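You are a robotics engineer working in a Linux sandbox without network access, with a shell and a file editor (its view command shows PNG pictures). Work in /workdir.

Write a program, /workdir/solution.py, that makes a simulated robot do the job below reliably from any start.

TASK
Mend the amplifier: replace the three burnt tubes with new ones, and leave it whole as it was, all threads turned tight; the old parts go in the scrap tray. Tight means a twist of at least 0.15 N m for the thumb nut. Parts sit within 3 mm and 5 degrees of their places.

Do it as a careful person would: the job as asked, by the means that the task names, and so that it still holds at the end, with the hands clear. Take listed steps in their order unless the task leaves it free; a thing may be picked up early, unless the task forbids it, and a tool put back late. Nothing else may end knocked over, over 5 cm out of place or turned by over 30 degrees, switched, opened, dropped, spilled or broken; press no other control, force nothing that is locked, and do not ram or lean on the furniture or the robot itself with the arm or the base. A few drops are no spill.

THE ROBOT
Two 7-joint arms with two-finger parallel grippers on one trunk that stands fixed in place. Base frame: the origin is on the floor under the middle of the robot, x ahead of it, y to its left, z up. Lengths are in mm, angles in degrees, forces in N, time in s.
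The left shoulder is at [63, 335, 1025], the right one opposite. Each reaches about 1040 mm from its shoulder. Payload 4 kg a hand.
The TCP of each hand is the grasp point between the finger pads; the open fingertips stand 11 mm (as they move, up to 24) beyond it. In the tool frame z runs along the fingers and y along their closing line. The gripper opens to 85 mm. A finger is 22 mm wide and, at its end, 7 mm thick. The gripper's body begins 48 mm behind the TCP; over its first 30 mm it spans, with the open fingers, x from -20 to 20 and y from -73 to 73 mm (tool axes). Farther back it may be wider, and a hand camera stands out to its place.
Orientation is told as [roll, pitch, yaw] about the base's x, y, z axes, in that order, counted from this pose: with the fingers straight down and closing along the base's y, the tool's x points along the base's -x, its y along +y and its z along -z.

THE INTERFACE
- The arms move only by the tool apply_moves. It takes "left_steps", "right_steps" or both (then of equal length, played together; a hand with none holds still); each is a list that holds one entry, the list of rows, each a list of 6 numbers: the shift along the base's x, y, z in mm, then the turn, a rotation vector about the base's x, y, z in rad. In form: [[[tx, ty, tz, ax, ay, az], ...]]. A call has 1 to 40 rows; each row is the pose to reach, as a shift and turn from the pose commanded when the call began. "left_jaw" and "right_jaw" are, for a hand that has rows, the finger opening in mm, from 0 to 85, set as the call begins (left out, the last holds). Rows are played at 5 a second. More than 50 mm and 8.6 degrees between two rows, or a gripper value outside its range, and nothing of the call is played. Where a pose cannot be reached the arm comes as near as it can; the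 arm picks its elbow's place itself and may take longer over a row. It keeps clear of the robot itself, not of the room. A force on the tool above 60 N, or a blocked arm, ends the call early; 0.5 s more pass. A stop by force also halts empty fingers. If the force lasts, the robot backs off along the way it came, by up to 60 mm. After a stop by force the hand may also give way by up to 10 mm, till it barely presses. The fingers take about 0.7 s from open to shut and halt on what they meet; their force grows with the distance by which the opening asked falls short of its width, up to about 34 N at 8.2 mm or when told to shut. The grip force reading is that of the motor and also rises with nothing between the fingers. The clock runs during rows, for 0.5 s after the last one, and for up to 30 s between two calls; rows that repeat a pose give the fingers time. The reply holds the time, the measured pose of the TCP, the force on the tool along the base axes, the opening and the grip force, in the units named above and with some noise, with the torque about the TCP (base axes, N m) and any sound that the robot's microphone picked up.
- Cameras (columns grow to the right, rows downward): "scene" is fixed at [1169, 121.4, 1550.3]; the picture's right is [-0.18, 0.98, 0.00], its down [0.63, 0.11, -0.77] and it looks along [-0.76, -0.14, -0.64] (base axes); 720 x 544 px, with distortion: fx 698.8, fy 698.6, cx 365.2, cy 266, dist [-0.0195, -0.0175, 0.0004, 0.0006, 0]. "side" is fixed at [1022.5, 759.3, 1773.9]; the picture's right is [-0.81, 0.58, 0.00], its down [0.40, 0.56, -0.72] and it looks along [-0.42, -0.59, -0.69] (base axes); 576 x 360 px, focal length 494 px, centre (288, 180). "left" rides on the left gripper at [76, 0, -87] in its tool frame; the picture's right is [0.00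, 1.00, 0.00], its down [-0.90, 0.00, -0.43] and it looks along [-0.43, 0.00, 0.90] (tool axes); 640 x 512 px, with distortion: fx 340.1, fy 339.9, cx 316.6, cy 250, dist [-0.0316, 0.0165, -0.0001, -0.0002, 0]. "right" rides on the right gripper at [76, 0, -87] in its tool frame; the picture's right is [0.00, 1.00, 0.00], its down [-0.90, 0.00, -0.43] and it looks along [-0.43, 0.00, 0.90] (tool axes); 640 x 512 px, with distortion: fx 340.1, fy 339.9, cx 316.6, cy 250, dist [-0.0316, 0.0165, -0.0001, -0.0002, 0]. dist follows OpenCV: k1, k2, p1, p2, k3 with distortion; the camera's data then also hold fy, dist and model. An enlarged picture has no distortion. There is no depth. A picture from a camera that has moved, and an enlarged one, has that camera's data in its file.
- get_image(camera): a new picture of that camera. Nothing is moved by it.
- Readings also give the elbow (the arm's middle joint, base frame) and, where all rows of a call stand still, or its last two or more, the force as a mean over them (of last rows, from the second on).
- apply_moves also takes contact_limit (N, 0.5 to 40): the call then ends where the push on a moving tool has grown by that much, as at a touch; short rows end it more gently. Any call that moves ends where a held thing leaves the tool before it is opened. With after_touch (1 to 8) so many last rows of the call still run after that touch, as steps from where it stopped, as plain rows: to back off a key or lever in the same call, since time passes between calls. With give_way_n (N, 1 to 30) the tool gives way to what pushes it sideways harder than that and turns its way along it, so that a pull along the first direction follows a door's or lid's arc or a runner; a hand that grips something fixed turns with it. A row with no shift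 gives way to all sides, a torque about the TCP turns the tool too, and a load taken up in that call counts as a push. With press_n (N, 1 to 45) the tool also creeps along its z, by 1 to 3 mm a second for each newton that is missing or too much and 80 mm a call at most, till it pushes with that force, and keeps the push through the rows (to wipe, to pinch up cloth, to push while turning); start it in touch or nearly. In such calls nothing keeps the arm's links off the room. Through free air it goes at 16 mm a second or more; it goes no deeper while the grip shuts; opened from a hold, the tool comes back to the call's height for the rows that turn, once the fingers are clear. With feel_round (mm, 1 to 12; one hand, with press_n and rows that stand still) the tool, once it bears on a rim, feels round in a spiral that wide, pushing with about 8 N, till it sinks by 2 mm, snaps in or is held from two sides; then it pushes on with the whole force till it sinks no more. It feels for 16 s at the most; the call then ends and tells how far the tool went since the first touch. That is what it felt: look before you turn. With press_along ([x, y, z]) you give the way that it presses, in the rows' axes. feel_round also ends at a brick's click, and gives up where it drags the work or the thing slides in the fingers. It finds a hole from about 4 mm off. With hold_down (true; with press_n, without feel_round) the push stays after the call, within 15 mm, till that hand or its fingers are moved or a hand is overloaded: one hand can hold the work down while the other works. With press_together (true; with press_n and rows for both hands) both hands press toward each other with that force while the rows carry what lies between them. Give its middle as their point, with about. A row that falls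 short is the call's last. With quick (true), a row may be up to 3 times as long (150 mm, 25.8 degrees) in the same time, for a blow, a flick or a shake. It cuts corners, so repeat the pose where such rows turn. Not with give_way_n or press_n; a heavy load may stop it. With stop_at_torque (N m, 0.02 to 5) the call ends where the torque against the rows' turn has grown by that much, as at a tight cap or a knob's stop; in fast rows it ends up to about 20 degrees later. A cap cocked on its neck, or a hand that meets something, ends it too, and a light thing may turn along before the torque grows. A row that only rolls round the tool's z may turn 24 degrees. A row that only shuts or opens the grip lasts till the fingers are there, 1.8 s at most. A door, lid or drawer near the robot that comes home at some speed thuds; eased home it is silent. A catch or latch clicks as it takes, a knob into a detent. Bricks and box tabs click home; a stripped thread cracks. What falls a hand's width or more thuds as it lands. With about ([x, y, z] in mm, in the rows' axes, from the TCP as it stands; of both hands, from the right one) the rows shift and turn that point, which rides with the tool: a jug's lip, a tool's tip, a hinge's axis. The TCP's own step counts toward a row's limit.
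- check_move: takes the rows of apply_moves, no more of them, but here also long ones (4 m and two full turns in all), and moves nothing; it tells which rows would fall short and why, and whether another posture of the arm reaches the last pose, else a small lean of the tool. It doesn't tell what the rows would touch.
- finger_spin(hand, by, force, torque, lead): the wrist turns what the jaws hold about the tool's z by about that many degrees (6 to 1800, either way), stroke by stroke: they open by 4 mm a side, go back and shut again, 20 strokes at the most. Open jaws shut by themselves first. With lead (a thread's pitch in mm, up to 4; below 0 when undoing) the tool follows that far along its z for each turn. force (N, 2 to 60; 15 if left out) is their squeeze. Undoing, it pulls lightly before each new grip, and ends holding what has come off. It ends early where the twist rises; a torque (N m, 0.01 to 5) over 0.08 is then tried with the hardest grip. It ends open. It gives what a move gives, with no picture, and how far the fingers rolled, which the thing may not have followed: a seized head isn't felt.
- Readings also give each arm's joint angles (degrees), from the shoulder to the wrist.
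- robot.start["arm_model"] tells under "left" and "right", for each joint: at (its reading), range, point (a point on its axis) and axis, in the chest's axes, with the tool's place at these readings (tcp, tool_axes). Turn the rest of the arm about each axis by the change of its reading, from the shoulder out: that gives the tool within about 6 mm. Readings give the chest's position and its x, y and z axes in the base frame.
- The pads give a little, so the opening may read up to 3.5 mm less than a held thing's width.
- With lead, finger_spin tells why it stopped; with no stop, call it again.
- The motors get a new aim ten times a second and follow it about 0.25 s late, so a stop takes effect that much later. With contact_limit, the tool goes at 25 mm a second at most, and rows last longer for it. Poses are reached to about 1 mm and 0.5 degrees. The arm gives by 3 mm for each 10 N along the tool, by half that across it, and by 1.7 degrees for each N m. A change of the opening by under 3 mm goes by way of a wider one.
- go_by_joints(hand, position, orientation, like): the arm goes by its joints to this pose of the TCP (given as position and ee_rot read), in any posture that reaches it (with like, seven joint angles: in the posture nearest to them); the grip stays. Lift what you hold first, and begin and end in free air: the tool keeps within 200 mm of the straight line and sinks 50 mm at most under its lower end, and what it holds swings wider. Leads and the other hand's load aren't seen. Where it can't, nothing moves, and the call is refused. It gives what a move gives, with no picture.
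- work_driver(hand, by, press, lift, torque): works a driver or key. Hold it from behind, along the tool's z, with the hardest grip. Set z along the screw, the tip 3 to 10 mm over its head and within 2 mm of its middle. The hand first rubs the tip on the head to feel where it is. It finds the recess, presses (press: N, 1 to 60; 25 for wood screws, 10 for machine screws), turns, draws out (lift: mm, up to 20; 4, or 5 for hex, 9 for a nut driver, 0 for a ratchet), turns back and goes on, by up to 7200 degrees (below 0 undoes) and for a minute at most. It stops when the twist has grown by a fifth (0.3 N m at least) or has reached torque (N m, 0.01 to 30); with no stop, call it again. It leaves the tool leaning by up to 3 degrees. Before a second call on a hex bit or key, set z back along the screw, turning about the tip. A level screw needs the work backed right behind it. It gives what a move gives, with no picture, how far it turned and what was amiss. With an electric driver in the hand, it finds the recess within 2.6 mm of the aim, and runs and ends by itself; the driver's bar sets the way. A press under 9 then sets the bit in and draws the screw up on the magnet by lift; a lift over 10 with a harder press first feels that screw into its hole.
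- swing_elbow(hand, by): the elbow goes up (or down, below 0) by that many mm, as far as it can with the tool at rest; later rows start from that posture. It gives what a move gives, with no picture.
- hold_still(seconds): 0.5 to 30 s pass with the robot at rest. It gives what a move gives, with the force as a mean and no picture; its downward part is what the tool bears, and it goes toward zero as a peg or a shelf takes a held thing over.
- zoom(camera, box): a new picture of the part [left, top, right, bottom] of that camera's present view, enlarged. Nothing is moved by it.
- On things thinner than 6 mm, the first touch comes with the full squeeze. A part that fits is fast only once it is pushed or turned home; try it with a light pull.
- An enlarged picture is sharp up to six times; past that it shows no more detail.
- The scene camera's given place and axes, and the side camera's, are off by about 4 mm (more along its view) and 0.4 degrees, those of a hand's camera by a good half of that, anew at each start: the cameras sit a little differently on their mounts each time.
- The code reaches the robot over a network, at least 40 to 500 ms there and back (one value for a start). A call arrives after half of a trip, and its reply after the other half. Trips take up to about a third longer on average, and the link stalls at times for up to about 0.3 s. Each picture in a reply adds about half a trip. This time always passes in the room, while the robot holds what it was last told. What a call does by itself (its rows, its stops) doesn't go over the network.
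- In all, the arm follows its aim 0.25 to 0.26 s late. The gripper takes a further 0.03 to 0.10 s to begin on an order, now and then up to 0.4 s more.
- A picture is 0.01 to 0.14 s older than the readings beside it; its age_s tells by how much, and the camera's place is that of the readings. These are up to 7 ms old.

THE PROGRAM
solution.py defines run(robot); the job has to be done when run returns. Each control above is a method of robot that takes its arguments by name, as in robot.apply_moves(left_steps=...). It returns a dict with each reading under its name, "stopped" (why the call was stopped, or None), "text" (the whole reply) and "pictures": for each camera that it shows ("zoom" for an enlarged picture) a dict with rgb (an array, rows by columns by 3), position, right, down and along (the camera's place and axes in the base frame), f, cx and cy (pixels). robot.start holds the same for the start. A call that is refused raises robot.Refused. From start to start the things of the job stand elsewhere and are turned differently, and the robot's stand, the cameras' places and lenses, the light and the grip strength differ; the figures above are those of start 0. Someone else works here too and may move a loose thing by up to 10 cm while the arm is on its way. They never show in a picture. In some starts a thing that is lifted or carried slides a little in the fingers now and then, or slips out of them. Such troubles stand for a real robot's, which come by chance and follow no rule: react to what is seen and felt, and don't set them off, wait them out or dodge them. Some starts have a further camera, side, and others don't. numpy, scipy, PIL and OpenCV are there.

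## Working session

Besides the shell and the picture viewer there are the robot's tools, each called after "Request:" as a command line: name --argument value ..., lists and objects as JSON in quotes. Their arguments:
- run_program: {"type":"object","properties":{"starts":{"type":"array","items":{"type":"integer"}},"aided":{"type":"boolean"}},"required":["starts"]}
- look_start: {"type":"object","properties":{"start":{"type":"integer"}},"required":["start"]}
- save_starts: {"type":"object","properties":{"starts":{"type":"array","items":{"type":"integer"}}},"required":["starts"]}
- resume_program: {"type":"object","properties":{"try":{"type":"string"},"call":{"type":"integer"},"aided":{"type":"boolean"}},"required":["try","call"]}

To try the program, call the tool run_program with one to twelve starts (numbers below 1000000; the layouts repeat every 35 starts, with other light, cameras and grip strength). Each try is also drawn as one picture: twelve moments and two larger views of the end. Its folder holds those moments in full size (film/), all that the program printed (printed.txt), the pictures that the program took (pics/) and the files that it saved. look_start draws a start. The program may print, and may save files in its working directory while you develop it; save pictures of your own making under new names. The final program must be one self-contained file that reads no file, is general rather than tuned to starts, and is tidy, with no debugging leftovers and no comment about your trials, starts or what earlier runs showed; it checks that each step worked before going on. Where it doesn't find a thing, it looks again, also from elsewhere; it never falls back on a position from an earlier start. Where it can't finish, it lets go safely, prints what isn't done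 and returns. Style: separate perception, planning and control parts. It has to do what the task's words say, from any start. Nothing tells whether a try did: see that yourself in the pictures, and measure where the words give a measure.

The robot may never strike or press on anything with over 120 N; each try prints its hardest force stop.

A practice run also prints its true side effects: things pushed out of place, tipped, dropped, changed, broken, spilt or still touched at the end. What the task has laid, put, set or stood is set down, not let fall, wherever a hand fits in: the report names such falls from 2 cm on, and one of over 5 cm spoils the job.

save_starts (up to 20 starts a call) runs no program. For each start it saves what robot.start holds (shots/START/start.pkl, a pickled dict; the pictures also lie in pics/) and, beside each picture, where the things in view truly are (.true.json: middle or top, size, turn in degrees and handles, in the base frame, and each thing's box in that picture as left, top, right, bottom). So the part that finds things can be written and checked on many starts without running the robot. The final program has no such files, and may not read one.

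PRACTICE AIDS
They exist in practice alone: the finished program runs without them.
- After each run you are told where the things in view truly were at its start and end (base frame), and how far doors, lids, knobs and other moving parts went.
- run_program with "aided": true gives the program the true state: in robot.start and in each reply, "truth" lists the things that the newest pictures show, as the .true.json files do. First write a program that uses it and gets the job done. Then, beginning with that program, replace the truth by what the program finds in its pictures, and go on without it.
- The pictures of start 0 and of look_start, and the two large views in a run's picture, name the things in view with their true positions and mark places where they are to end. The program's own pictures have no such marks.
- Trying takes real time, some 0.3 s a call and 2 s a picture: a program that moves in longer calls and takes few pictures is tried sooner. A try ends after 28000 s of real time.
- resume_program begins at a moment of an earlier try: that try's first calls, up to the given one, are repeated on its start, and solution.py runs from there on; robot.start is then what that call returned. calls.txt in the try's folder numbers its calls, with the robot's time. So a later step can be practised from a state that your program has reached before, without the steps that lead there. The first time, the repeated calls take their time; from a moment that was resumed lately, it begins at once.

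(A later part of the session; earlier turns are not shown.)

```bash
cd /workdir && cat src/00_head.py src/10_shapes.py
```

```text
"""Mend a tube amplifier with a two-armed robot.

The thumb nut and the tube guard come off, the three burnt tubes go to the scrap tray, the new
tubes go into their sockets, and guard and nut go back on. Lengths are in mm, angles in degrees.

The file has five parts: geometry, the shapes of the parts, perception, planning and control.
"""
import contextlib
import functools
import itertools

import cv2
import numpy as np
from scipy import ndimage
from scipy.spatial.transform import Rotation

# ======================================================================================
# Geometry
# ======================================================================================

UP = np.array([0.0, 0.0, 1.0])
TOOL_DOWN = np.diag([-1.0, 1.0, -1.0])


def unit(v):
    v = np.asarray(v, float)
    return v / np.maximum(np.linalg.norm(v, axis=-1, keepdims=True), 1e-12)


def spin(axis, degrees):
    return Rotation.from_rotvec(unit(axis) * np.radians(degrees)).as_matrix()


def yawed(degrees):
    return spin(UP, degrees)


def heading(degrees):
    return np.array([np.cos(np.radians(degrees)), np.sin(np.radians(degrees)), 0.0])


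def bearing(v):
    return float(np.degrees(np.arctan2(v[1], v[0])))


def wrapped(degrees):
    return (degrees + 180.0) % 360.0 - 180.0


def angle_between(a, b):
    return float(np.degrees(np.arccos(np.clip(unit(a) @ unit(b), -1.0, 1.0))))


def rotvec(rotation):
    return Rotation.from_matrix(rotation).as_rotvec()


def from_rotvec(v):
    return Rotation.from_rotvec(v).as_matrix()


def turn_onto(a, b):
    """The smallest rotation that takes direction a to direction b."""
    return spin(np.cross(a, b) + 1e-12, angle_between(a, b))


def tool_axes(yaw, lean=0.0):
    """Tool axes at this yaw. A positive lean points the fingers ahead and lowers the camera."""
    return yawed(yaw) @ spin([0, 1, 0], -lean) @ TOOL_DOWN


class Pose:
    """A place and a rotation; a @ b chains two poses."""

    def __init__(self, p, R=None):
        self.p = np.array(p, float)
        self.R = np.eye(3) if R is None else np.array(R, float)

    def __matmul__(self, other):
        return Pose(self.p + self.R @ other.p, self.R @ other.R)

    def inverse(self):
        return Pose(-self.R.T @ self.p, self.R.T)

    def point(self, local):
        return np.asarray(local, float) @ self.R.T + self.p

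    def local(self, point):
        return (np.asarray(point, float) - self.p) @ self.R

    def shifted(self, shift):
        return Pose(self.p + shift, self.R)

    def raised(self, height):
        return self.shifted(UP * height)

    def at_height(self, z):
        return self.raised(z - self.p[2])

    def toward(self, other, share):
        return Pose(self.p + (other.p - self.p) * share,
                    from_rotvec(rotvec(other.R @ self.R.T) * share) @ self.R)

    def gap(self, other):
        """Distance and angle to another pose."""
        return (float(np.linalg.norm(other.p - self.p)),
                float(np.degrees(np.linalg.norm(rotvec(other.R @ self.R.T)))))

    @property
    def axis(self):
        return self.R[:, 2]

    @property
    def yaw(self):
        return bearing(self.R[:, 0])



# ======================================================================================
# Shapes of the parts
# ======================================================================================
# An edge is a row of seven numbers: a point, the edge's direction there, and a weight.

def line(a, b, weight=1.0, spacing=2.0):
    a, b = np.array(a, float), np.array(b, float)
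    count = max(2, int(np.linalg.norm(b - a) / spacing))
    points = a + (b - a) * ((np.arange(count) + 0.5) / count)[:, None]
    return np.column_stack([points, np.tile(np.r_[unit(b - a), weight], (count, 1))])


def ring(radius, z, centre=(0.0, 0.0), weight=1.0, spacing=1.5):
    t = np.linspace(0, 2 * np.pi, max(12, int(2 * np.pi * radius / spacing)), endpoint=False)
    return np.column_stack([centre[0] + radius * np.cos(t), centre[1] + radius * np.sin(t), z + 0 * t,
                            -np.sin(t), np.cos(t), 0 * t, weight + 0 * t])


def frame(x0, x1, y0, y1, z, corner=0.0, weight=1.0, spacing=2.0):
    """The four sides of a level rectangle, without its corners."""
    return np.vstack([line([x, y0 + corner, z], [x, y1 - corner, z], weight, spacing) for x in (x0, x1)]
                     + [line([x0 + corner, y, z], [x1 - corner, y, z], weight, spacing) for y in (y0, y1)])


def rounded_frame(x, y, z, corner, spacing):
    """A level rectangle about the origin, with round corners."""
    arcs = ring(corner, z)
    arcs[:, :2] += np.sign(arcs[:, :2] + 1e-9) * [x - corner, y - corner]
    return np.vstack([frame(-x, x, -y, y, z, corner, spacing=spacing), arcs])


NO_EDGES = np.zeros((0, 7))


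def within(points, low, high):
    x, y, z = points[..., 0], points[..., 1], points[..., 2]
    return (x > low[0]) & (x < high[0]) & (y > low[1]) & (y < high[1]) & (z > low[2]) & (z < high[2])


def crossing(points, rays, low, high):
    """How far along each ray it enters and leaves a box. The first millimetre of a ray does not count."""
    rays = np.where(np.abs(rays) < 1e-9, 1e-9, rays)
    a, b = (low - points) / rays, (high - points) / rays
    return np.maximum(np.minimum(a, b).max(axis=1), 1.0), np.maximum(a, b).min(axis=1)


class Box:
    """A box; one with a weight shows its rounded upper and upright edges against what lies behind it."""

    def __init__(self, x, y, z, weight=0.0, rounding=0.0):
        self.low, self.high = np.sort(np.array([x, y, z], float)).T
        self.weight, self.rounding, self.opaque = weight, rounding, True

    def shifted(self, shift):
        return Box(*zip(self.low + shift, self.high + shift), self.weight, self.rounding)

    def blocks(self, points, rays):
        inset = 0.3 + 0.3 * self.rounding
        enter, leave = crossing(points, rays, self.low + inset, self.high - inset)
        return leave > enter

    def distance(self, points):
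        over = np.maximum(self.low - points, points - self.high)
        return np.linalg.norm(np.maximum(over, 0), axis=-1) + np.minimum(over.max(axis=-1), 0)

    def silhouette(self, eye):
        if not self.weight:
            return NO_EDGES
        middle, half = (self.low + self.high) / 2, (self.high - self.low) / 2 - self.rounding
        found = []
        for way in np.array([way for way in itertools.product((-1, 0, 1), (-1, 0, 1), (0, 1)) if np.abs(way).sum() == 2]):
            edge = line(*(middle + half * np.where(way == 0, end, way) for end in (-1, 1)), self.weight, 3.0)
            normals = unit(np.cross(edge[:, 3:6], eye - edge[:, :3]))
            normals *= np.sign(normals @ way)[:, None]
            edge[:, :3] += self.rounding * normals
            found.append(edge[(normals * way >= 0).all(axis=1)])
        return np.vstack(found)

    def corners(self):
        return np.array(np.meshgrid(*zip(self.low, self.high))).reshape(3, -1).T

    def skin(self, spacing):
        """Points all over the surface."""
        ticks = [np.linspace(a, b, int(np.ceil((b - a) / spacing)) + 1) for a, b in zip(self.low, self.high)]
        points = np.array(np.meshgrid(*ticks)).reshape(3, -1).T
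        return points[self.distance(points) > -1e-6]


class Turned:
    """A convex body of revolution about an upright axis; its profile lists (z, radius) from below."""

    def __init__(self, profile, centre=(0.0, 0.0), weight=0.0, opaque=True):
        self.heights, self.radii = np.array(profile, float).T
        self.centre, self.weight, self.opaque = np.array(centre, float), weight, opaque
        self.low, self.high = (np.r_[self.centre + side * self.radii.max(), self.heights[end]] for side, end in ((-1, 0), (1, -1)))

    def shifted(self, shift):
        return Turned(np.column_stack([self.heights + shift[2], self.radii]), self.centre + shift[:2], self.weight, self.opaque)

    def blocks(self, points, rays):
        enter, leave = crossing(points, rays, self.low + 0.35, self.high - 0.35)
        hit = leave > enter
        if hit.any():
            along = np.linspace(enter[hit], leave[hit], 7)[..., None]
            hit[hit] = (self.distance(points[hit] + along * rays[hit]) < -0.3).any(axis=0)
        return hit

    def distance(self, points):
        z = points[..., 2]
        side = np.hypot(points[..., 0] - self.centre[0], points[..., 1] - self.centre[1])
        side = side - np.interp(z, self.heights, self.radii)
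        end = np.maximum(self.heights[0] - z, z - self.heights[-1])
        return np.hypot(np.maximum(side, 0), np.maximum(end, 0)) + np.minimum(np.maximum(side, end), 0)

    def silhouette(self, eye):
        """Where the sight lines from the eye graze the side."""
        if not self.weight:
            return NO_EDGES
        z = np.arange(self.heights[0] + 0.5, self.heights[-1] - 0.25, 1.0)
        r = np.interp(z, self.heights, self.radii)
        slope = (np.interp(z + 0.25, self.heights, self.radii) - np.interp(z - 0.25, self.heights, self.radii)) / 0.5
        offset = eye[:2] - self.centre
        cosine = (r + slope * (eye[2] - z)) / max(np.hypot(*offset), 1e-6)
        z, r, slope, cosine = (np.tile(v[np.abs(cosine) < 1], 2) for v in (z, r, slope, cosine))
        turn = np.arctan2(offset[1], offset[0]) + np.arccos(cosine) * np.repeat([1, -1], len(z) // 2)
        points = np.column_stack([self.centre[0] + r * np.cos(turn), self.centre[1] + r * np.sin(turn), z])
        normals = np.column_stack([np.cos(turn), np.sin(turn), -slope])
        sight = unit(points - eye)
        weights = self.weight * np.sqrt(1 - sight[:, 2] ** 2) / 1.5
        return np.column_stack([points, unit(np.cross(normals, sight)), weights])

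    def skin(self, spacing):
        levels = np.linspace(self.heights[0], self.heights[-1], int(np.ceil(np.ptp(self.heights) / spacing)) + 1)
        rings = [(np.interp(z, self.heights, self.radii), z) for z in levels]
        rings += [(r, z) for z, full in zip(self.heights[[0, -1]], self.radii[[0, -1]])
                  for r in np.arange(full - spacing, 0, -spacing)]
        return np.vstack([ring(r, z, self.centre, spacing=spacing)[:, :3] for r, z in rings])


class Shape:
    """A thing in its own axes: solids, and the edges that are drawn on it."""

    def __init__(self, name, solids, edges, round_about_z=False):
        self.name, self.solids, self.edges, self.round = name, solids, np.vstack(edges), round_about_z
        self.kind, self.plans, self.skins = None, {}, {}
        self.low, self.high = np.min([s.low for s in solids], axis=0), np.max([s.high for s in solids], axis=0)
        self.middle = (self.low + self.high) / 2
        self.extent = np.linalg.norm(self.skin(12.0) - self.middle, axis=1).max()

    def distance(self, points, limit, opaque_only=False):
        """Distance of points from the surface, as far as the limit."""
        distances = np.full(points.shape[:-1], float(limit))
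        near = within(points, self.low - limit, self.high + limit)
        if near.any():
            points, found = points[near], distances[near]
            low, high = points.min(axis=0) - limit, points.max(axis=0) + limit
            for solid in self.solids:
                if (solid.opaque or not opaque_only) and (solid.low < high).all() and (solid.high > low).all():
                    close = within(points, solid.low - limit, solid.high + limit)
                    if close.any():
                        found[close] = np.minimum(found[close], solid.distance(points[close]))
            distances[near] = found
        return distances

    def skin(self, spacing):
        if spacing not in self.skins:
            self.skins[spacing] = np.vstack([solid.skin(spacing) for solid in self.solids])
        return self.skins[spacing]

    def hides(self, points, eye):
        """Which of the points this shape hides from the eye."""
        rays = unit(eye - points)
        return np.any([solid.blocks(points, rays) for solid in self.solids if solid.opaque], axis=0)

    def outline(self, eye):
        edges = np.vstack([self.edges] + [solid.silhouette(eye) for solid in self.solids])
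        return edges[~self.hides(edges[:, :3], eye)]

    def plan(self, rest):
        """The edges as seen from above, each weighted by the share of slanted views that show it."""
        up = rest.R[2]
        key = tuple(np.round(up, 3))
        if key not in self.plans:
            edges = np.vstack([self.edges] + [solid.silhouette(self.middle + 900 * up) for solid in self.solids])
            eyes = [self.middle + (400 * UP + 180 * heading(yaw)) @ rest.R for yaw in range(0, 360, 60)]
            edges[:, 6] *= np.mean([~self.hides(edges[:, :3], eye) for eye in eyes], axis=0)
            self.plans[key] = edges[edges[:, 6] > 0]
        return self.plans[key]


@functools.lru_cache(maxsize=None)
def assembly(base, parts):
    """One shape made of a base and of parts on it, each given as its shape and its shift."""
    solids = [solid.shifted(np.array(shift)) for shape, shift in parts for solid in shape.solids]
    return Shape(base.name, base.solids + solids, [base.edges] + [shape.edges + np.r_[shift, np.zeros(4)] for shape, shift in parts])


FINGER_TIP, WIDEST = 24.0, 85.0


def finger_tip(opening):
    """How far the fingers stand beyond the TCP."""
    return float(np.interp(opening, [35, 50, WIDEST], [FINGER_TIP, 21, 11]))


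def gripper(opening):
    """The hand and wrist in the tool's axes, as boxes."""
    half, tip = opening / 2, finger_tip(opening)
    link = float(np.interp(opening, [50, WIDEST], [66, 73]))
    boxes = [Box((-38, 38), (-38, 38), (-140, -82)), Box((-20, 20), (-40, 40), (-82, -49)),
             Box((-54, -30), (-19, 19), (-118, -82)), Box((30, 97), (-14, 14), (-116, -81)),
             Box((-50, 82), (-50, 50), (-230, -135))]
    for side in (-1, 1):
        boxes += [Box((-11, 11), (side * half, side * (half + 7)), (tip - 38, tip)),
                  Box((-7.5, 7.5), (side * (half + 7), side * (half + 13)), (tip - 38, tip - 6)),
                  Box((-14, 14), (side * max(half - 4, 0), side * (half + 30)), (tip - 56, tip - 38)),
                  Box((-19.5, 19.5), (side * min(half, 18), side * link), (-82, tip - 56))]
    return boxes


CHASSIS_LEVEL, SEAT_LEVEL, TRANSFORMER_LEVEL, GUARD_LEVEL = 50.0, 52.5, 97.5, 144.0
PREAMP_SOCKETS, POWER_SOCKET, RECTIFIER_SOCKET = (-82.0, -40.0), 36.0, 82.0
POSTS = ((-115, 152), (0, 160), (115, 152))

GUARD = Shape("guard", [Box((-26, 26), (-128, 128), (-3, 0)), Box((-26, -24), (-128, 128), (-11, -3)),
                        Box((24, 26), (-128, 128), (-11, -3))],
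              [frame(-26, 26, -128, 128, 0, 2, 0.5, 3.0)]
              + [ring(8.75, 0, (0, side * u)) for u in (36, 60, 84) for side in (-1, 1)])

NUT = Shape("thumb nut", [Turned([(0, 8.2), (4.3, 8.2)], weight=1.0), Turned([(4.3, 11.85), (13.1, 11.85)], weight=1.0),
                          Turned([(13.1, 11.85), (14, 10.8)])],
            [ring(r, z, weight=w, spacing=1.0)
             for r, z, w in ((3.3, 14, 1.0), (10.8, 14, 0.8), (11.85, 13.1, 0.8), (11.85, 4.3, 0.6), (8.2, 0, 0.8), (3.3, 0, 1.0))], True)

TRAY_FLOOR = 4.0
TRAY = Shape("scrap tray", [Box((-75, 75), (-85, 85), (0, TRAY_FLOOR))]
             + [Box((side * 71, side * 75), (-85, 85), (0, 30)) for side in (-1, 1)]
             + [Box((-75, 75), (side * 81, side * 85), (0, 30)) for side in (-1, 1)],
             [rounded_frame(73.5, 83.5, 29.8, 10, 3.0)])


def socket(centre, level, large):
    """The solid and the two rims of a tube socket that stands on this level."""
    top, outer, inner = (level + 12.7, 17.0, 9.75) if large else (level + 8.8, 12.25, 7.0)
    return Turned([(level, outer), (top, outer)], centre), np.vstack([ring(outer, top, centre), ring(inner, top, centre)])


def holder_shape():
    solids, rims = zip(*[socket((10, u), 13.6, u >= 0) for u in (-58, 0, 58)])
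    return Shape("tube holder", [Box((-37.5, 37.5), (-85, 85), (0, 14)), *solids],
                 [*rims, frame(-35, -16.5, -83.5, 83.5, 14.2, spacing=3.0)])


def amplifier_shape():
    """The origin lies on the bench under the stud; x runs to the back and y along the row of tubes."""
    solids, edges = map(list, zip(*[socket((0, u), CHASSIS_LEVEL, u > 0) for u in (*PREAMP_SOCKETS, POWER_SOCKET, RECTIFIER_SOCKET)]))
    solids += [Box((-41, 100.5), (-123, 123), (0, CHASSIS_LEVEL), 0.7, 1.5), Box((-56, -40), (-104, -76), (10, 40))]
    edges += [line([-40.5, -120, CHASSIS_LEVEL + 0.3], [-40.5, 120, CHASSIS_LEVEL + 0.3], 0.7, 3.0)]
    for u, top in POSTS:
        solids += [Turned([(CHASSIS_LEVEL, 5), (140, 5)], (0, u), 0.3), Turned([(140, 3), (top - 1, 3), (top, 2)], (0, u), 1.0)]
    for side in (-1, 1):
        solids += [Box((-43, 102), (side * 123, side * 135), (0, 51.5)),
                   Box((49, 95), (side * 52, side * 118), (CHASSIS_LEVEL, TRANSFORMER_LEVEL), 1.0, 3.5)]
        edges += [line([-38, side * u, 51], [97, side * u, 51], 0.6, 3.0) for u in (123, 134.6)]
        edges += [line([55, side * 52.3, 53], [89, side * 52.3, 53], 0.7, 3.0)]
    return Shape("amplifier", solids, edges)


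HOLDER, AMPLIFIER = holder_shape(), amplifier_shape()


class TubeKind:
    """One type of tube, new and burnt. Heights count from the tips of the pins; pairs are (z, radius)."""

    def __init__(self, name, pins, base, mica, anode, cap):
        self.name, self.length, self.radius = name, cap[-1][0], cap[0][1]
        glass = [(base[-1][0], self.radius), cap[0]] if base else [(pins[0], self.radius - 1.1), (pins[0] + 1.5, self.radius), cap[0]]
        common = [Turned([(0, pins[1]), pins], opaque=False), Turned(cap, weight=1.0)]
        common += [Turned(base, weight=1.0)] if base else []
        rims = [(base[0], 0.3), (base[1], 0.7)] if base else [(glass[0], 0.5)]
        rims += [(cap[0], 0.7)]
        inside = [Turned([(mica[0] - 0.7, mica[1]), mica]), Turned([(mica[0], anode), (cap[0][0], anode)], weight=0.6)]
        self.new = self._shape("new", common + inside + [Turned(glass, weight=0.3, opaque=False)],
                               rims + [(mica, 1.0), ((mica[0] + 0.6, anode), 0.5), (cap[-2], 1.0)])
        self.burnt = self._shape("burnt", common + [Turned(glass, weight=1.0)], rims + [(cap[-2], 0.3)])

    def _shape(self, state, solids, rims):
        shape = Shape(f"{state} {self.name}", solids, [ring(r, z, weight=w, spacing=1.0) for (z, r), w in rims], True)
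        shape.kind = self
        return shape


RECTIFIER = TubeKind("rectifier tube", (9.0, 9.0), [(10.5, 15.9), (26.8, 16.0)], (31.6, 12.25), 8.2,
                     [(62.0, 14.3), (70.0, 14.2), (74.7, 11.5), (78.3, 3.0)])
POWER = TubeKind("power tube", (9.0, 9.0), [(10.5, 14.9), (26.5, 15.0)], (31.5, 11.5), 7.7,
                 [(58.1, 13.5), (66.0, 13.3), (70.8, 10.8), (74.3, 3.0)])
PREAMP, SOUND_PREAMP = (TubeKind(name, (6.6, 6.0), [], (12.0, 8.8), 5.8, [(37.0, 10.4), (45.0, 10.3), (49.5, 8.2), (52.3, 2.0)])
                        for name in ("preamp tube", "second preamp tube"))
KINDS = (RECTIFIER, POWER, PREAMP)
```

```bash
cd /workdir && cat src/42_plan.py src/40_kin.py
```

```text
class Hold:
    """A way to hold a thing: a point of it lies between the pads, so deep beyond the TCP. R is the tool in its axes."""

    def __init__(self, point, R, depth, cost):
        self.grip, self.cost = Pose(np.array(point, float) - R[:, 2] * depth, R).inverse(), cost


def overreach(height, lean, edge=11.0):
    """How far leaning fingers can reach past a point at this height over the bench; their lower edge is so far off it."""
    return (height - 2.2 - edge * abs(np.sin(np.radians(lean)))) / np.cos(np.radians(lean))


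def nut_holds():
    """By its top, by its collar, and aslant with the fingertips clear of the bench both when it stands and when it lies."""
    holds = [Hold([0, 0, 8.7], spin([1, 0, 0], flip) @ tool_axes(0, lean), FINGER_TIP - overreach(height, lean), abs(lean) / 4 + flip / 45)
             for flip, height in ((0, 8.9), (180, 5.3)) for lean in (0, 8, -8, 16, -16)]
    for lean in (-55, -62, -75, -90, -105, 75, 90, 105, 118, 124):
        ahead, _, rise = np.abs(tool_axes(0, lean)[:, 0]) * 11
        holds.append(Hold([np.sign(lean) * (9.65 - ahead), 0, 2.2 + rise if abs(lean) < 90 else 11.8 - rise], tool_axes(0, lean), FINGER_TIP, 6))
    return holds


def guard_holds():
    return [Hold([0, along, -5.5], tool_axes(yaw, lean), depth, abs(along) / 12 + cost) for along in (0, -25, 25) for yaw in (-90, 90)
            for lean, depth, cost in ((-15, 10, 0), (0, 10, 0.3), (15, 10, 0.6), (-25, 10, 1), (0, 17.5, 4))]


def tube_holds(length, radius):
    by_top = [Hold([0, 0, length - 14], tool_axes(0, lean), 11, cost)
              for lean, cost in ((12, 0), (20, 0.3), (5, 0.6), (28, 0.9), (-4, 2), (-12, 3), (-20, 4), (-28, 5))]
    by_side = [Hold([0, 0, length - 11 - radius], tool_axes(0, lean), FINGER_TIP - overreach(radius, 90 - abs(lean)), cost)
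               for lean, cost in ((45, 3), (55, 3.3), (36, 3.6), (65, 4), (-65, 5), (78, 4.5), (-78, 4.5), (90, 4.5), (-90, 4.5), (105, 5), (-105, 5))]
    by_ends = [Hold([aside, 0, length / 2], spin([1, 0, 0], turn) @ TOOL_DOWN,
                    finger_tip(length) - overreach(radius, lean, 11 + abs(aside)), 9 + abs(aside) / 2 + lean / 10)
               for turn in (-90, 90) for aside in (0, -4, 4, -6.5, 6.5) for lean in (0, 15)]
    return by_top + by_side + by_ends


def holds_of(shape):
    return nut_holds() if shape is NUT else guard_holds() if shape is GUARD else tube_holds(shape.kind.length, shape.kind.radius)


def resting_turns(shape):
    """The ways in which a thing can be left on the bench, the handiest first."""
    if shape is GUARD:
        return [yawed(0), yawed(90)]
    lain = [yawed(yaw) @ spin([0, 1, 0], 90 if shape is NUT else 92) for yaw in (180, 120, 240, 60, 300, 0)]
    return [np.eye(3), *lain] + [spin([0, 1, 0], 180)] * (shape is NUT)


def width_of(shape, grip=None):
    """How wide a thing is between the pads."""
    if not shape.kind:
        return shape.high[0] - shape.low[0]
    return shape.kind.length if grip and abs(grip.axis[1]) > 0.9 else 2 * shape.kind.radius


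def turns_of(shape, pose):
    """The turns about its own axis that leave a thing looking the same; a lying one gets a level turn."""
    if not shape.round:
        return [Pose([0, 0, 0])]
    first = bearing(pose.R[2]) if abs(pose.axis[2]) < 0.98 else 0.0
    return [Pose([0, 0, 0], yawed(first + turn)) for turn in range(0, 360, 15)]


class Goal:
    """Where a thing may go: a pose in the axes of the thing that takes it up, or on the bench."""

    def __init__(self, base, pose, cost=0.0):
        self.base, self.pose, self.cost = base, pose, cost

    def world(self, scene):
        return scene[self.base].pose @ self.pose if self.base else self.pose


class Stance:
    """The hand at a thing: the tool's pose, how far the fingers open there, and the thing's goal or own pose."""

    def __init__(self, tool, jaw, goal, cost):
        self.tool, self.jaw, self.goal, self.cost = tool, jaw, goal, cost


@functools.lru_cache(maxsize=None)
def hand_shape(opening):
    return Shape("hand", gripper(opening) + [Box((-50, 50), (-50, 50), (-340, -230))], [NO_EDGES])


@functools.lru_cache(maxsize=None)
def hand_cloud(opening):
    """Points on the hand, the room that each needs, and where each box's points begin."""
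    boxes = hand_shape(opening).solids
    fingers = [box.high[2] > -30 for box in boxes]
    skins = [box.skin(4.5 if finger else 8.0 if box.high[2] > -130 else 16.0) for box, finger in zip(boxes, fingers)]
    counts = [len(skin) for skin in skins]
    return np.vstack(skins), np.repeat(np.where(fingers, 1.2, 4.0), counts), np.cumsum([0] + counts[:-1])


# How far over the middle of the picture a target lies.
ABOVE_FINGERS, BETWEEN_FINGERS = 10.0, -8.0


def look_pose(target, distance, yaw, elevation, aim):
    """The tool's pose for a look at the target."""
    R = tool_axes(yaw, 90 - angle_between(CAMERA_ON_TOOL.axis, UP) + aim - elevation)
    sight = heading(yaw) * np.cos(np.radians(elevation)) - UP * np.sin(np.radians(elevation))
    return Pose(target - sight * distance - R @ CAMERA_ON_TOOL.p, R)


def eye_of(tool):
    return tool.point(CAMERA_ON_TOOL.p)


class Planner:
    """Chooses holds, places, routes and viewpoints that suit the arm and keep clear of the scene."""

    OVER_ALL_TUBES = 100.0

    def __init__(self, scene):
        self.scene = scene

    # ---- Room and comfort

    def sinking(self, tool, opening):
        """How much nearer the hand would be to the bench than it may."""
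        points, needs, _ = hand_cloud(round(opening))
        return self.scene.level - tool.p[2] - (points @ tool.R[2] - needs).min()

    def tightness(self, tool, opening, things):
        """What it costs that the hand comes down to this pose close by these things; infinite where it would touch."""
        points, needs, starts = hand_cloud(round(opening))
        points = tool.point(points)
        lack = max(0.0, self.sinking(tool, opening), 4 - Thing(hand_shape(round(opening)), tool).distance(self.scene[AMPLIFIER].pose.point(POST_POINTS)).min())
        room, swept = np.full(len(points), 8.0), points + UP * np.array([0, 30, 60, 90])[:, None, None]
        for thing in things:
            near = np.nonzero(within(swept, thing.middle - thing.shape.extent - 12, thing.middle + thing.shape.extent + 12))
            np.minimum.at(room, near[1], thing.distance(swept[near], 12.0) - needs[near[1]])
            lack = max(lack, -room.min())
            if lack > 2.0:
                return np.inf
        clutter = np.maximum(self.scene.relief.top(points) + needs - points[:, 2], 0)
        return np.sum((1 - np.minimum.reduceat(room, starts) / 8) ** 2) + 6 * lack + 0.12 * np.mean(np.sort(clutter)[-12:])

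    def stance(self, arm, shape, grip, goal, budget):
        """The hand at a thing that is at this goal; None where that costs more than the budget."""
        thing = Thing(shape, goal.world(self.scene))
        tool, width, others = thing.pose @ grip.inverse(), width_of(shape, grip), self.scene.without(shape)
        comfort = arm.comfort([tool, arm.within_reach(tool.raised(40))])
        cost = goal.cost + self.slant_cost(tool) + 3 * max(0.0, 1 - comfort / 22) ** 2
        if comfort < 0 or cost > budget:
            return None
        cost += 0.5 * self.tightness(tool, width, others) + 3 * hidden(thing.skin(12.0), eye_of(tool.raised(30)), others).mean()
        if cost > budget:
            return None
        tight, jaw = min((self.tightness(tool, jaw, others + [thing]), jaw) for jaw in np.minimum([width + 18, width + 9], WIDEST))
        return Stance(tool, jaw, goal, cost + tight) if cost + tight < budget else None

    @staticmethod
    def slant_cost(tool):
        return (angle_between(tool.axis, -UP) / 55) ** 2

    def best_stance(self, arm, shape, grip, goals, budget=30.0):
        options = []
        for goal in goals:
            pose = goal.world(self.scene)
            for turn in turns_of(shape, pose):
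                tool = pose @ turn @ grip.inverse()
                if tool.axis[2] < 0.1 and arm.slack(tool) > 8 and self.sinking(tool, width_of(shape, grip)) < 2:
                    options.append((goal.cost + self.slant_cost(tool), Goal(goal.base, goal.pose @ turn, goal.cost)))
        best, patience = None, 60
        for least, goal in sorted(options, key=lambda option: option[0]):
            patience -= best is not None
            if least > budget or patience < 0:
                break
            stance = self.stance(arm, shape, grip, goal, budget)
            if stance:
                best, budget = stance, stance.cost - 0.15
        return best

    def transfer(self, arms, thing, holds, goals, budget=36.0):
        """The best way to take a thing to one of the goals: (arm, hold, stance at the thing), or None.

        arms maps each arm that may do it to the cost of using it.
        """
        best = None
        for hold, (arm, cost) in itertools.product(sorted(holds, key=lambda hold: hold.cost), arms.items()):
            left = budget - hold.cost - cost
            pick = self.best_stance(arm, thing.shape, hold.grip, [Goal(None, thing.pose)], left)
            place = pick and self.best_stance(arm, thing.shape, hold.grip, goals, left - pick.cost)
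            if place:
                best, budget = (arm, hold, pick), hold.cost + cost + pick.cost + place.cost - 0.3
        return best

    # ---- Routes

    def clearance(self, tool, opening, load):
        """How far the hand and its load keep from all things, up to 15 mm."""
        movers = [Thing(hand_shape(round(opening)), tool)] + ([Thing(load.shape, tool @ load.pose)] if load else [])
        lowest = min(mover.skin(12.0)[:, 2].min() for mover in movers)
        points = np.vstack([NO_EDGES[:, :3]] + [thing.skin() for thing in self.scene.things.values()])
        points = points[points[:, 2] > lowest - 15]
        return min([lowest - self.scene.level - self.OVER_ALL_TUBES + 15] + [mover.distance(points).min(initial=15.0) for mover in movers])

    def route(self, arm, start, goal, opening, load, *winding):
        """Waypoints that go straight up, across at the lowest height that is clear, and straight down."""
        low, high = sorted((start.p[2], goal.p[2]))
        for z in np.arange(low, high + 260, 20.0):
            ends = [pose if pose.p[2] >= z else arm.within_reach(pose.at_height(z)) for pose in (start, goal)]
            across = [arm.within_reach(pose) for pose in arm.winding(*ends, *winding)[1:-1]]
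            poses = [ends[0], *across, ends[1]]
            if all(self.clearance(a.toward(b, share), opening, load) > 14 for a, b in zip(poses, poses[1:]) for share in (0, 0.33, 0.67, 1)):
                break
        return [ends[0], *across, ends[1], goal]

    def hover(self, arm, tool, thing, carried):
        """The lowest pose over a stance from which the camera has a clear view of the thing."""
        others, points = self.scene.without(thing.shape), thing.skin(12.0)
        lowest = (points if carried else tool.point([[0, 0, FINGER_TIP]]))[:, 2].min()
        first = max(32.0 if carried else 55.0, self.scene.level + self.OVER_ALL_TUBES - 20 * carried - lowest)
        poses = [arm.within_reach(tool.raised(first + more)) for more in (0, 20, 40, 60, 80)]
        shown = [(pose @ tool.inverse()).point(points) if carried else points for pose in poses]
        hid = [hidden(seen, eye_of(pose), others).mean() + 0.02 * i for i, (pose, seen) in enumerate(zip(poses, shown))]
        return poses[int(np.argmin(hid))]

    # ---- Viewpoints

    def vantage(self, arm, opening, load, target, distance, taken, others, yaws=range(0, 360, 30), aim=ABOVE_FINGERS):
        """A pose for a look at the target from another side than those taken, or None."""
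        options = []
        for yaw, elevation, far in itertools.product(yaws, (50, 62, 75, 90, 105, 118), (1.0, 1.25)):
            pose = look_pose(target, distance * far, yaw, elevation, aim)
            if arm.slack(pose) > 14 and eye_of(pose)[0] < REACH_AHEAD:
                apart = min([angle_between(eye_of(pose) - target, eye - target) for eye in taken] + [48.0])
                options.append((apart / 12 - abs(abs(elevation - 90) - 26) / 15 - 3 * far - self.slant_cost(pose), pose))
        around = target + 14 * np.vstack([np.eye(3), -np.eye(3)[:2]])
        best = (-np.inf, None)
        for merit, pose in sorted(options, key=lambda option: -option[0]):
            if merit < best[0] + 0.1:
                break
            comfort = arm.comfort([pose])
            if comfort > 6 and self.clearance(pose, opening, load) > 14:
                merit -= max(0.0, 1 - comfort / 25) + 6 * hidden(around, eye_of(pose), others).mean()
                best = max(best, (merit, pose), key=lambda option: option[0])
        return best[1]

    # ---- Goals

    def room_for(self, thing, base=None):
        """How far a thing would be from all others but its base, up to 40 mm."""
        points = thing.skin()
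        return min([40.0] + [other.distance(points, 40.0).min() for other in self.scene.without(thing.shape, base)])

    def tray_goals(self, shape):
        """A tube leans with its pins on the floor of the tray, so that it has hardly any way to tip."""
        goals = []
        for yaw, lane, back in itertools.product(range(0, 360, 90), (-46, -23, 0, 23, 46), (12, 36)):
            start = Pose([0, 0, TRAY_FLOOR], yawed(yaw)) @ Pose([-min(back + shape.kind.length - 70, 50), lane, 0])
            flat = start @ Pose([0, 0, shape.high[0]], spin([0, 1, 0], 90))
            room = self.room_for(Thing(shape, self.scene[TRAY].pose @ flat), TRAY)
            for tilt, cost in ((62, 0.0), (52, 0.6), (42, 2.0)):
                turned = spin([0, 1, 0], tilt)
                leaning = start @ Pose([0, 0, resting(shape, turned, 0).p[2]], turned)
                goals.append(Goal(TRAY, leaning, cost + 0.02 * (46 - abs(lane)) + 8 * max(0.0, 1 - room / 16)))
        return sorted(goals, key=lambda goal: goal.cost)[:48]

    def bench_goals(self, shape, near, turn):
        """Bare places of the bench near a point, for a thing that rests turned like this."""
        goals, relief, rest = [], self.scene.relief, resting(shape, turn, self.scene.level)
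        for spot in relief.points[::18, ::18][relief.free[::18, ::18] > 20] * [1, 1, 0]:
            thing = Thing(shape, rest.shifted(spot))
            bare = relief.bare_around(thing.skin(12.0))
            room = min(bare, self.room_for(thing)) if bare > 12 else 0.0
            if room > 12:
                cost = np.linalg.norm((spot - near)[:2]) / 150 + 4 * (1 - room / 40) + abs(spot[0] - HANDY_X) / 80
                goals.append(Goal(None, thing.pose, cost))
        return sorted(goals, key=lambda goal: goal.cost)[:24]

    def nut_rests(self):
        """The nut waits between the transformers, or on the bench."""
        between = [Goal(AMPLIFIER, Pose([back, 0, CHASSIS_LEVEL])) for back in (60, 68)]
        return between + self.bench_goals(NUT, self.scene[AMPLIFIER].pose.point([-110, 0, 0]), np.eye(3))[:12]

    def places_aside(self, shape, near):
        """Lists of goals at which a thing can be left for a while, the best list first."""
        if not shape.kind:
            yield self.nut_rests() if shape is NUT else GUARD_RESTS
        yield from (self.bench_goals(shape, near, turn) for turn in resting_turns(shape))

    def stopovers(self, arms, thing, goals):
        """Places on the bench from which one more grasp takes a thing to one of the goals."""
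        shape = thing.shape
        ways = [(arm, hold, self.best_stance(arm, shape, hold.grip, goals)) for hold in holds_of(shape) for arm in arms]
        ways = sorted(((hold.cost + place.cost, arm, hold) for arm, hold, place in ways if place), key=lambda way: way[0])

        def onward(spot):
            for cost, arm, hold in ways:
                pick = self.best_stance(arm, shape, hold.grip, [spot], 12.0)
                if pick:
                    return Goal(None, spot.pose, pick.cost + cost)

        found = [goal for turn in resting_turns(shape)
                 for goal in itertools.islice(filter(None, map(onward, self.bench_goals(shape, thing.middle, turn))), 4)]
        return [Goal(None, goal.pose, goal.cost - min(other.cost for other in found)) for goal in found]


REACH_AHEAD, HANDY_X = 840.0, 630.0


def seat(along):
    return Pose([0, along, SEAT_LEVEL])


POST_POINTS = np.array([[0, u, z] for u, top in POSTS for z in np.arange(top - 2, CHASSIS_LEVEL, -6)], float)
GUARD_SEAT, NUT_SEAT = Pose([0, 0, GUARD_LEVEL]), Pose([0, 0, GUARD_LEVEL])
# The guard waits on the transformers, a little askew so that one of its flanges stands on each.
GUARD_RESTS = [Goal(AMPLIFIER, Pose([72, 0, TRANSFORMER_LEVEL + 11], yawed(turn)), cost) for turn, cost in ((-7.5, 0), (7.5, 3))]


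# ======================================================================================
# Planning
# ======================================================================================

class Kinematics:
    """An arm as ball, hinge and ball joint, measured from the robot's own model of it."""

    ELBOW_SWINGS = (20.0, 35.0, 5.0, 50.0, 65.0)

    def __init__(self, model, chest):
        axes, points = np.array(model["axis"], float), np.array(model["point"], float)
        self.limits = np.array(model["range"], float)
        self.shoulder = chest.point([points[0][0], points[0][1], points[1][2]])
        self.outward = np.sign(self.shoulder[1])
        self.upper = abs((points[3] - points[1]) @ axes[2])
        self.fore = abs((points[5] - points[3]) @ axes[4])
        self.hand = np.linalg.norm(np.array(model["tcp"]) - points[5])
        straighten, self.signs = np.eye(3), np.ones(7)
        for i, (axis, reading) in enumerate(zip(axes, model["at"])):
            self.signs[i] = np.sign((straighten @ axis)[1 if i % 2 else 2])
            straighten = straighten @ spin(axis, -reading)
        self.flange = straighten @ np.array(model["tool_axes"], float).T

    def wrist(self, pose):
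        return pose.p - self.hand * pose.axis

    def slack(self, pose):
        """How much farther the wrist could go from the shoulder."""
        return self.upper + self.fore - np.linalg.norm(self.wrist(pose) - self.shoulder)

    def tool_rotation(self, joints):
        R = np.eye(3)
        for i, angle in enumerate(np.asarray(joints) * self.signs):
            R = R @ spin([0, 1, 0] if i % 2 else UP, angle)
        return R @ self.flange

    def solve(self, pose, swing):
        """Joint angles with the elbow swung outward by this angle from its highest place."""
        line = self.wrist(pose) - self.shoulder
        span = min(np.linalg.norm(line), self.upper + self.fore - 0.5)
        line = unit(line)
        high = unit(UP - line * line[2])
        aside = np.cos(np.radians(swing)) * high + np.sin(np.radians(swing)) * self.outward * np.cross(high, line)
        along = (span ** 2 + self.upper ** 2 - self.fore ** 2) / (2 * span)
        elbow = along * line + np.sqrt(max(self.upper ** 2 - along ** 2, 0.0)) * aside
        upper, fore, hinge = unit(elbow), unit(span * line - elbow), np.cross(aside, line)
        first = np.column_stack([np.cross(hinge, upper), hinge, upper])
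        last = np.column_stack([np.cross(hinge, fore), hinge, fore]).T @ pose.R @ self.flange.T
        angles = self._ball(first) + [angle_between(upper, fore)] + self._ball(last)
        return np.array(angles) * self.signs

    @staticmethod
    def _ball(R):
        return list(np.degrees([np.arctan2(R[1, 2], R[0, 2]), np.arccos(np.clip(R[2, 2], -1, 1)),
                                np.arctan2(R[2, 1], -R[2, 0])]))

    def margin(self, joints):
        """Degrees that are left to the nearest joint limit, or to a straight wrist."""
        room = np.minimum(joints - self.limits[:, 0], self.limits[:, 1] - joints)
        return min(np.delete(room, 3).min(), self.limits[3, 1] - joints[3], abs(joints[5]) - 5.0)

    def posture(self, poses):
        """The elbow swing that suits all these poses best: (margin, joints at the first pose)."""
        best = None
        for rank, swing in enumerate(self.ELBOW_SWINGS):
            joints = [self.solve(pose, swing) for pose in poses]
            margin = min(self.margin(q) for q in joints)
            if best is None or min(margin, 25.0) - 2 * rank > best[0]:
                best = (min(margin, 25.0) - 2 * rank, margin, joints[0])
            if margin > 23.0:
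                break
        return best[1], best[2]

    def comfort(self, poses):
        """Above zero where the arm can take all these poses; the larger, the easier."""
        slack = min(self.slack(pose) for pose in poses) - 8.0
        return slack if slack < 0 else min(slack / 2, self.posture(poses)[0] - 5.0, self.roll_margin(poses[0]) - 3.0)

    def roll_margin(self, pose):
        """Degrees that are left to the last joint, wherever the arm chooses to put its elbow."""
        first, second = (self.solve(pose, swing)[6] for swing in (0.0, 45.0))
        return self.limits[6, 1] - max(abs(first), abs(first + wrapped(second - first)))

    def within_reach(self, pose):
        """The pose, with the hand tipped toward the shoulder as far as is needed to reach it."""
        axis = np.cross(pose.axis, pose.p - self.shoulder)
        for tip in np.arange(0.0, 40.0, 2.0):
            tipped = Pose(pose.p, spin(axis, tip) @ pose.R)
            if self.slack(tipped) > 14.0:
                break
        return tipped

    def winding(self, start, goal, roll_now, other_way=False):
        """Waypoints on a straight line that turn the way round that the wrist's range should allow, or the other way."""
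        first, last = self.posture([start])[1], self.posture([goal])[1]
        first[6] += 360.0 * round((roll_now - first[6]) / 360.0)
        swing = turn_onto(start.axis, goal.axis)
        roll = np.degrees(rotvec(goal.R @ (swing @ start.R).T) @ goal.axis)
        turns = [self.tool_rotation(first + (last - first) * share) for share in np.linspace(0, 1, 9)]
        expected = sum(np.degrees(rotvec(b @ a.T) @ b[:, 2]) for a, b in zip(turns, turns[1:]))
        roll += 360.0 * round((expected - roll) / 360.0)
        roll -= 360.0 * np.sign(roll) * other_way
        count = int(max(abs(roll) / 25.0, start.gap(goal)[0] / 40.0, angle_between(start.axis, goal.axis) / 12.0)) + 1
        return [Pose(start.p + (goal.p - start.p) * s, from_rotvec(rotvec(swing) * s) @ start.R @ yawed(roll * s))
                for s in np.arange(count + 1) / count]
```

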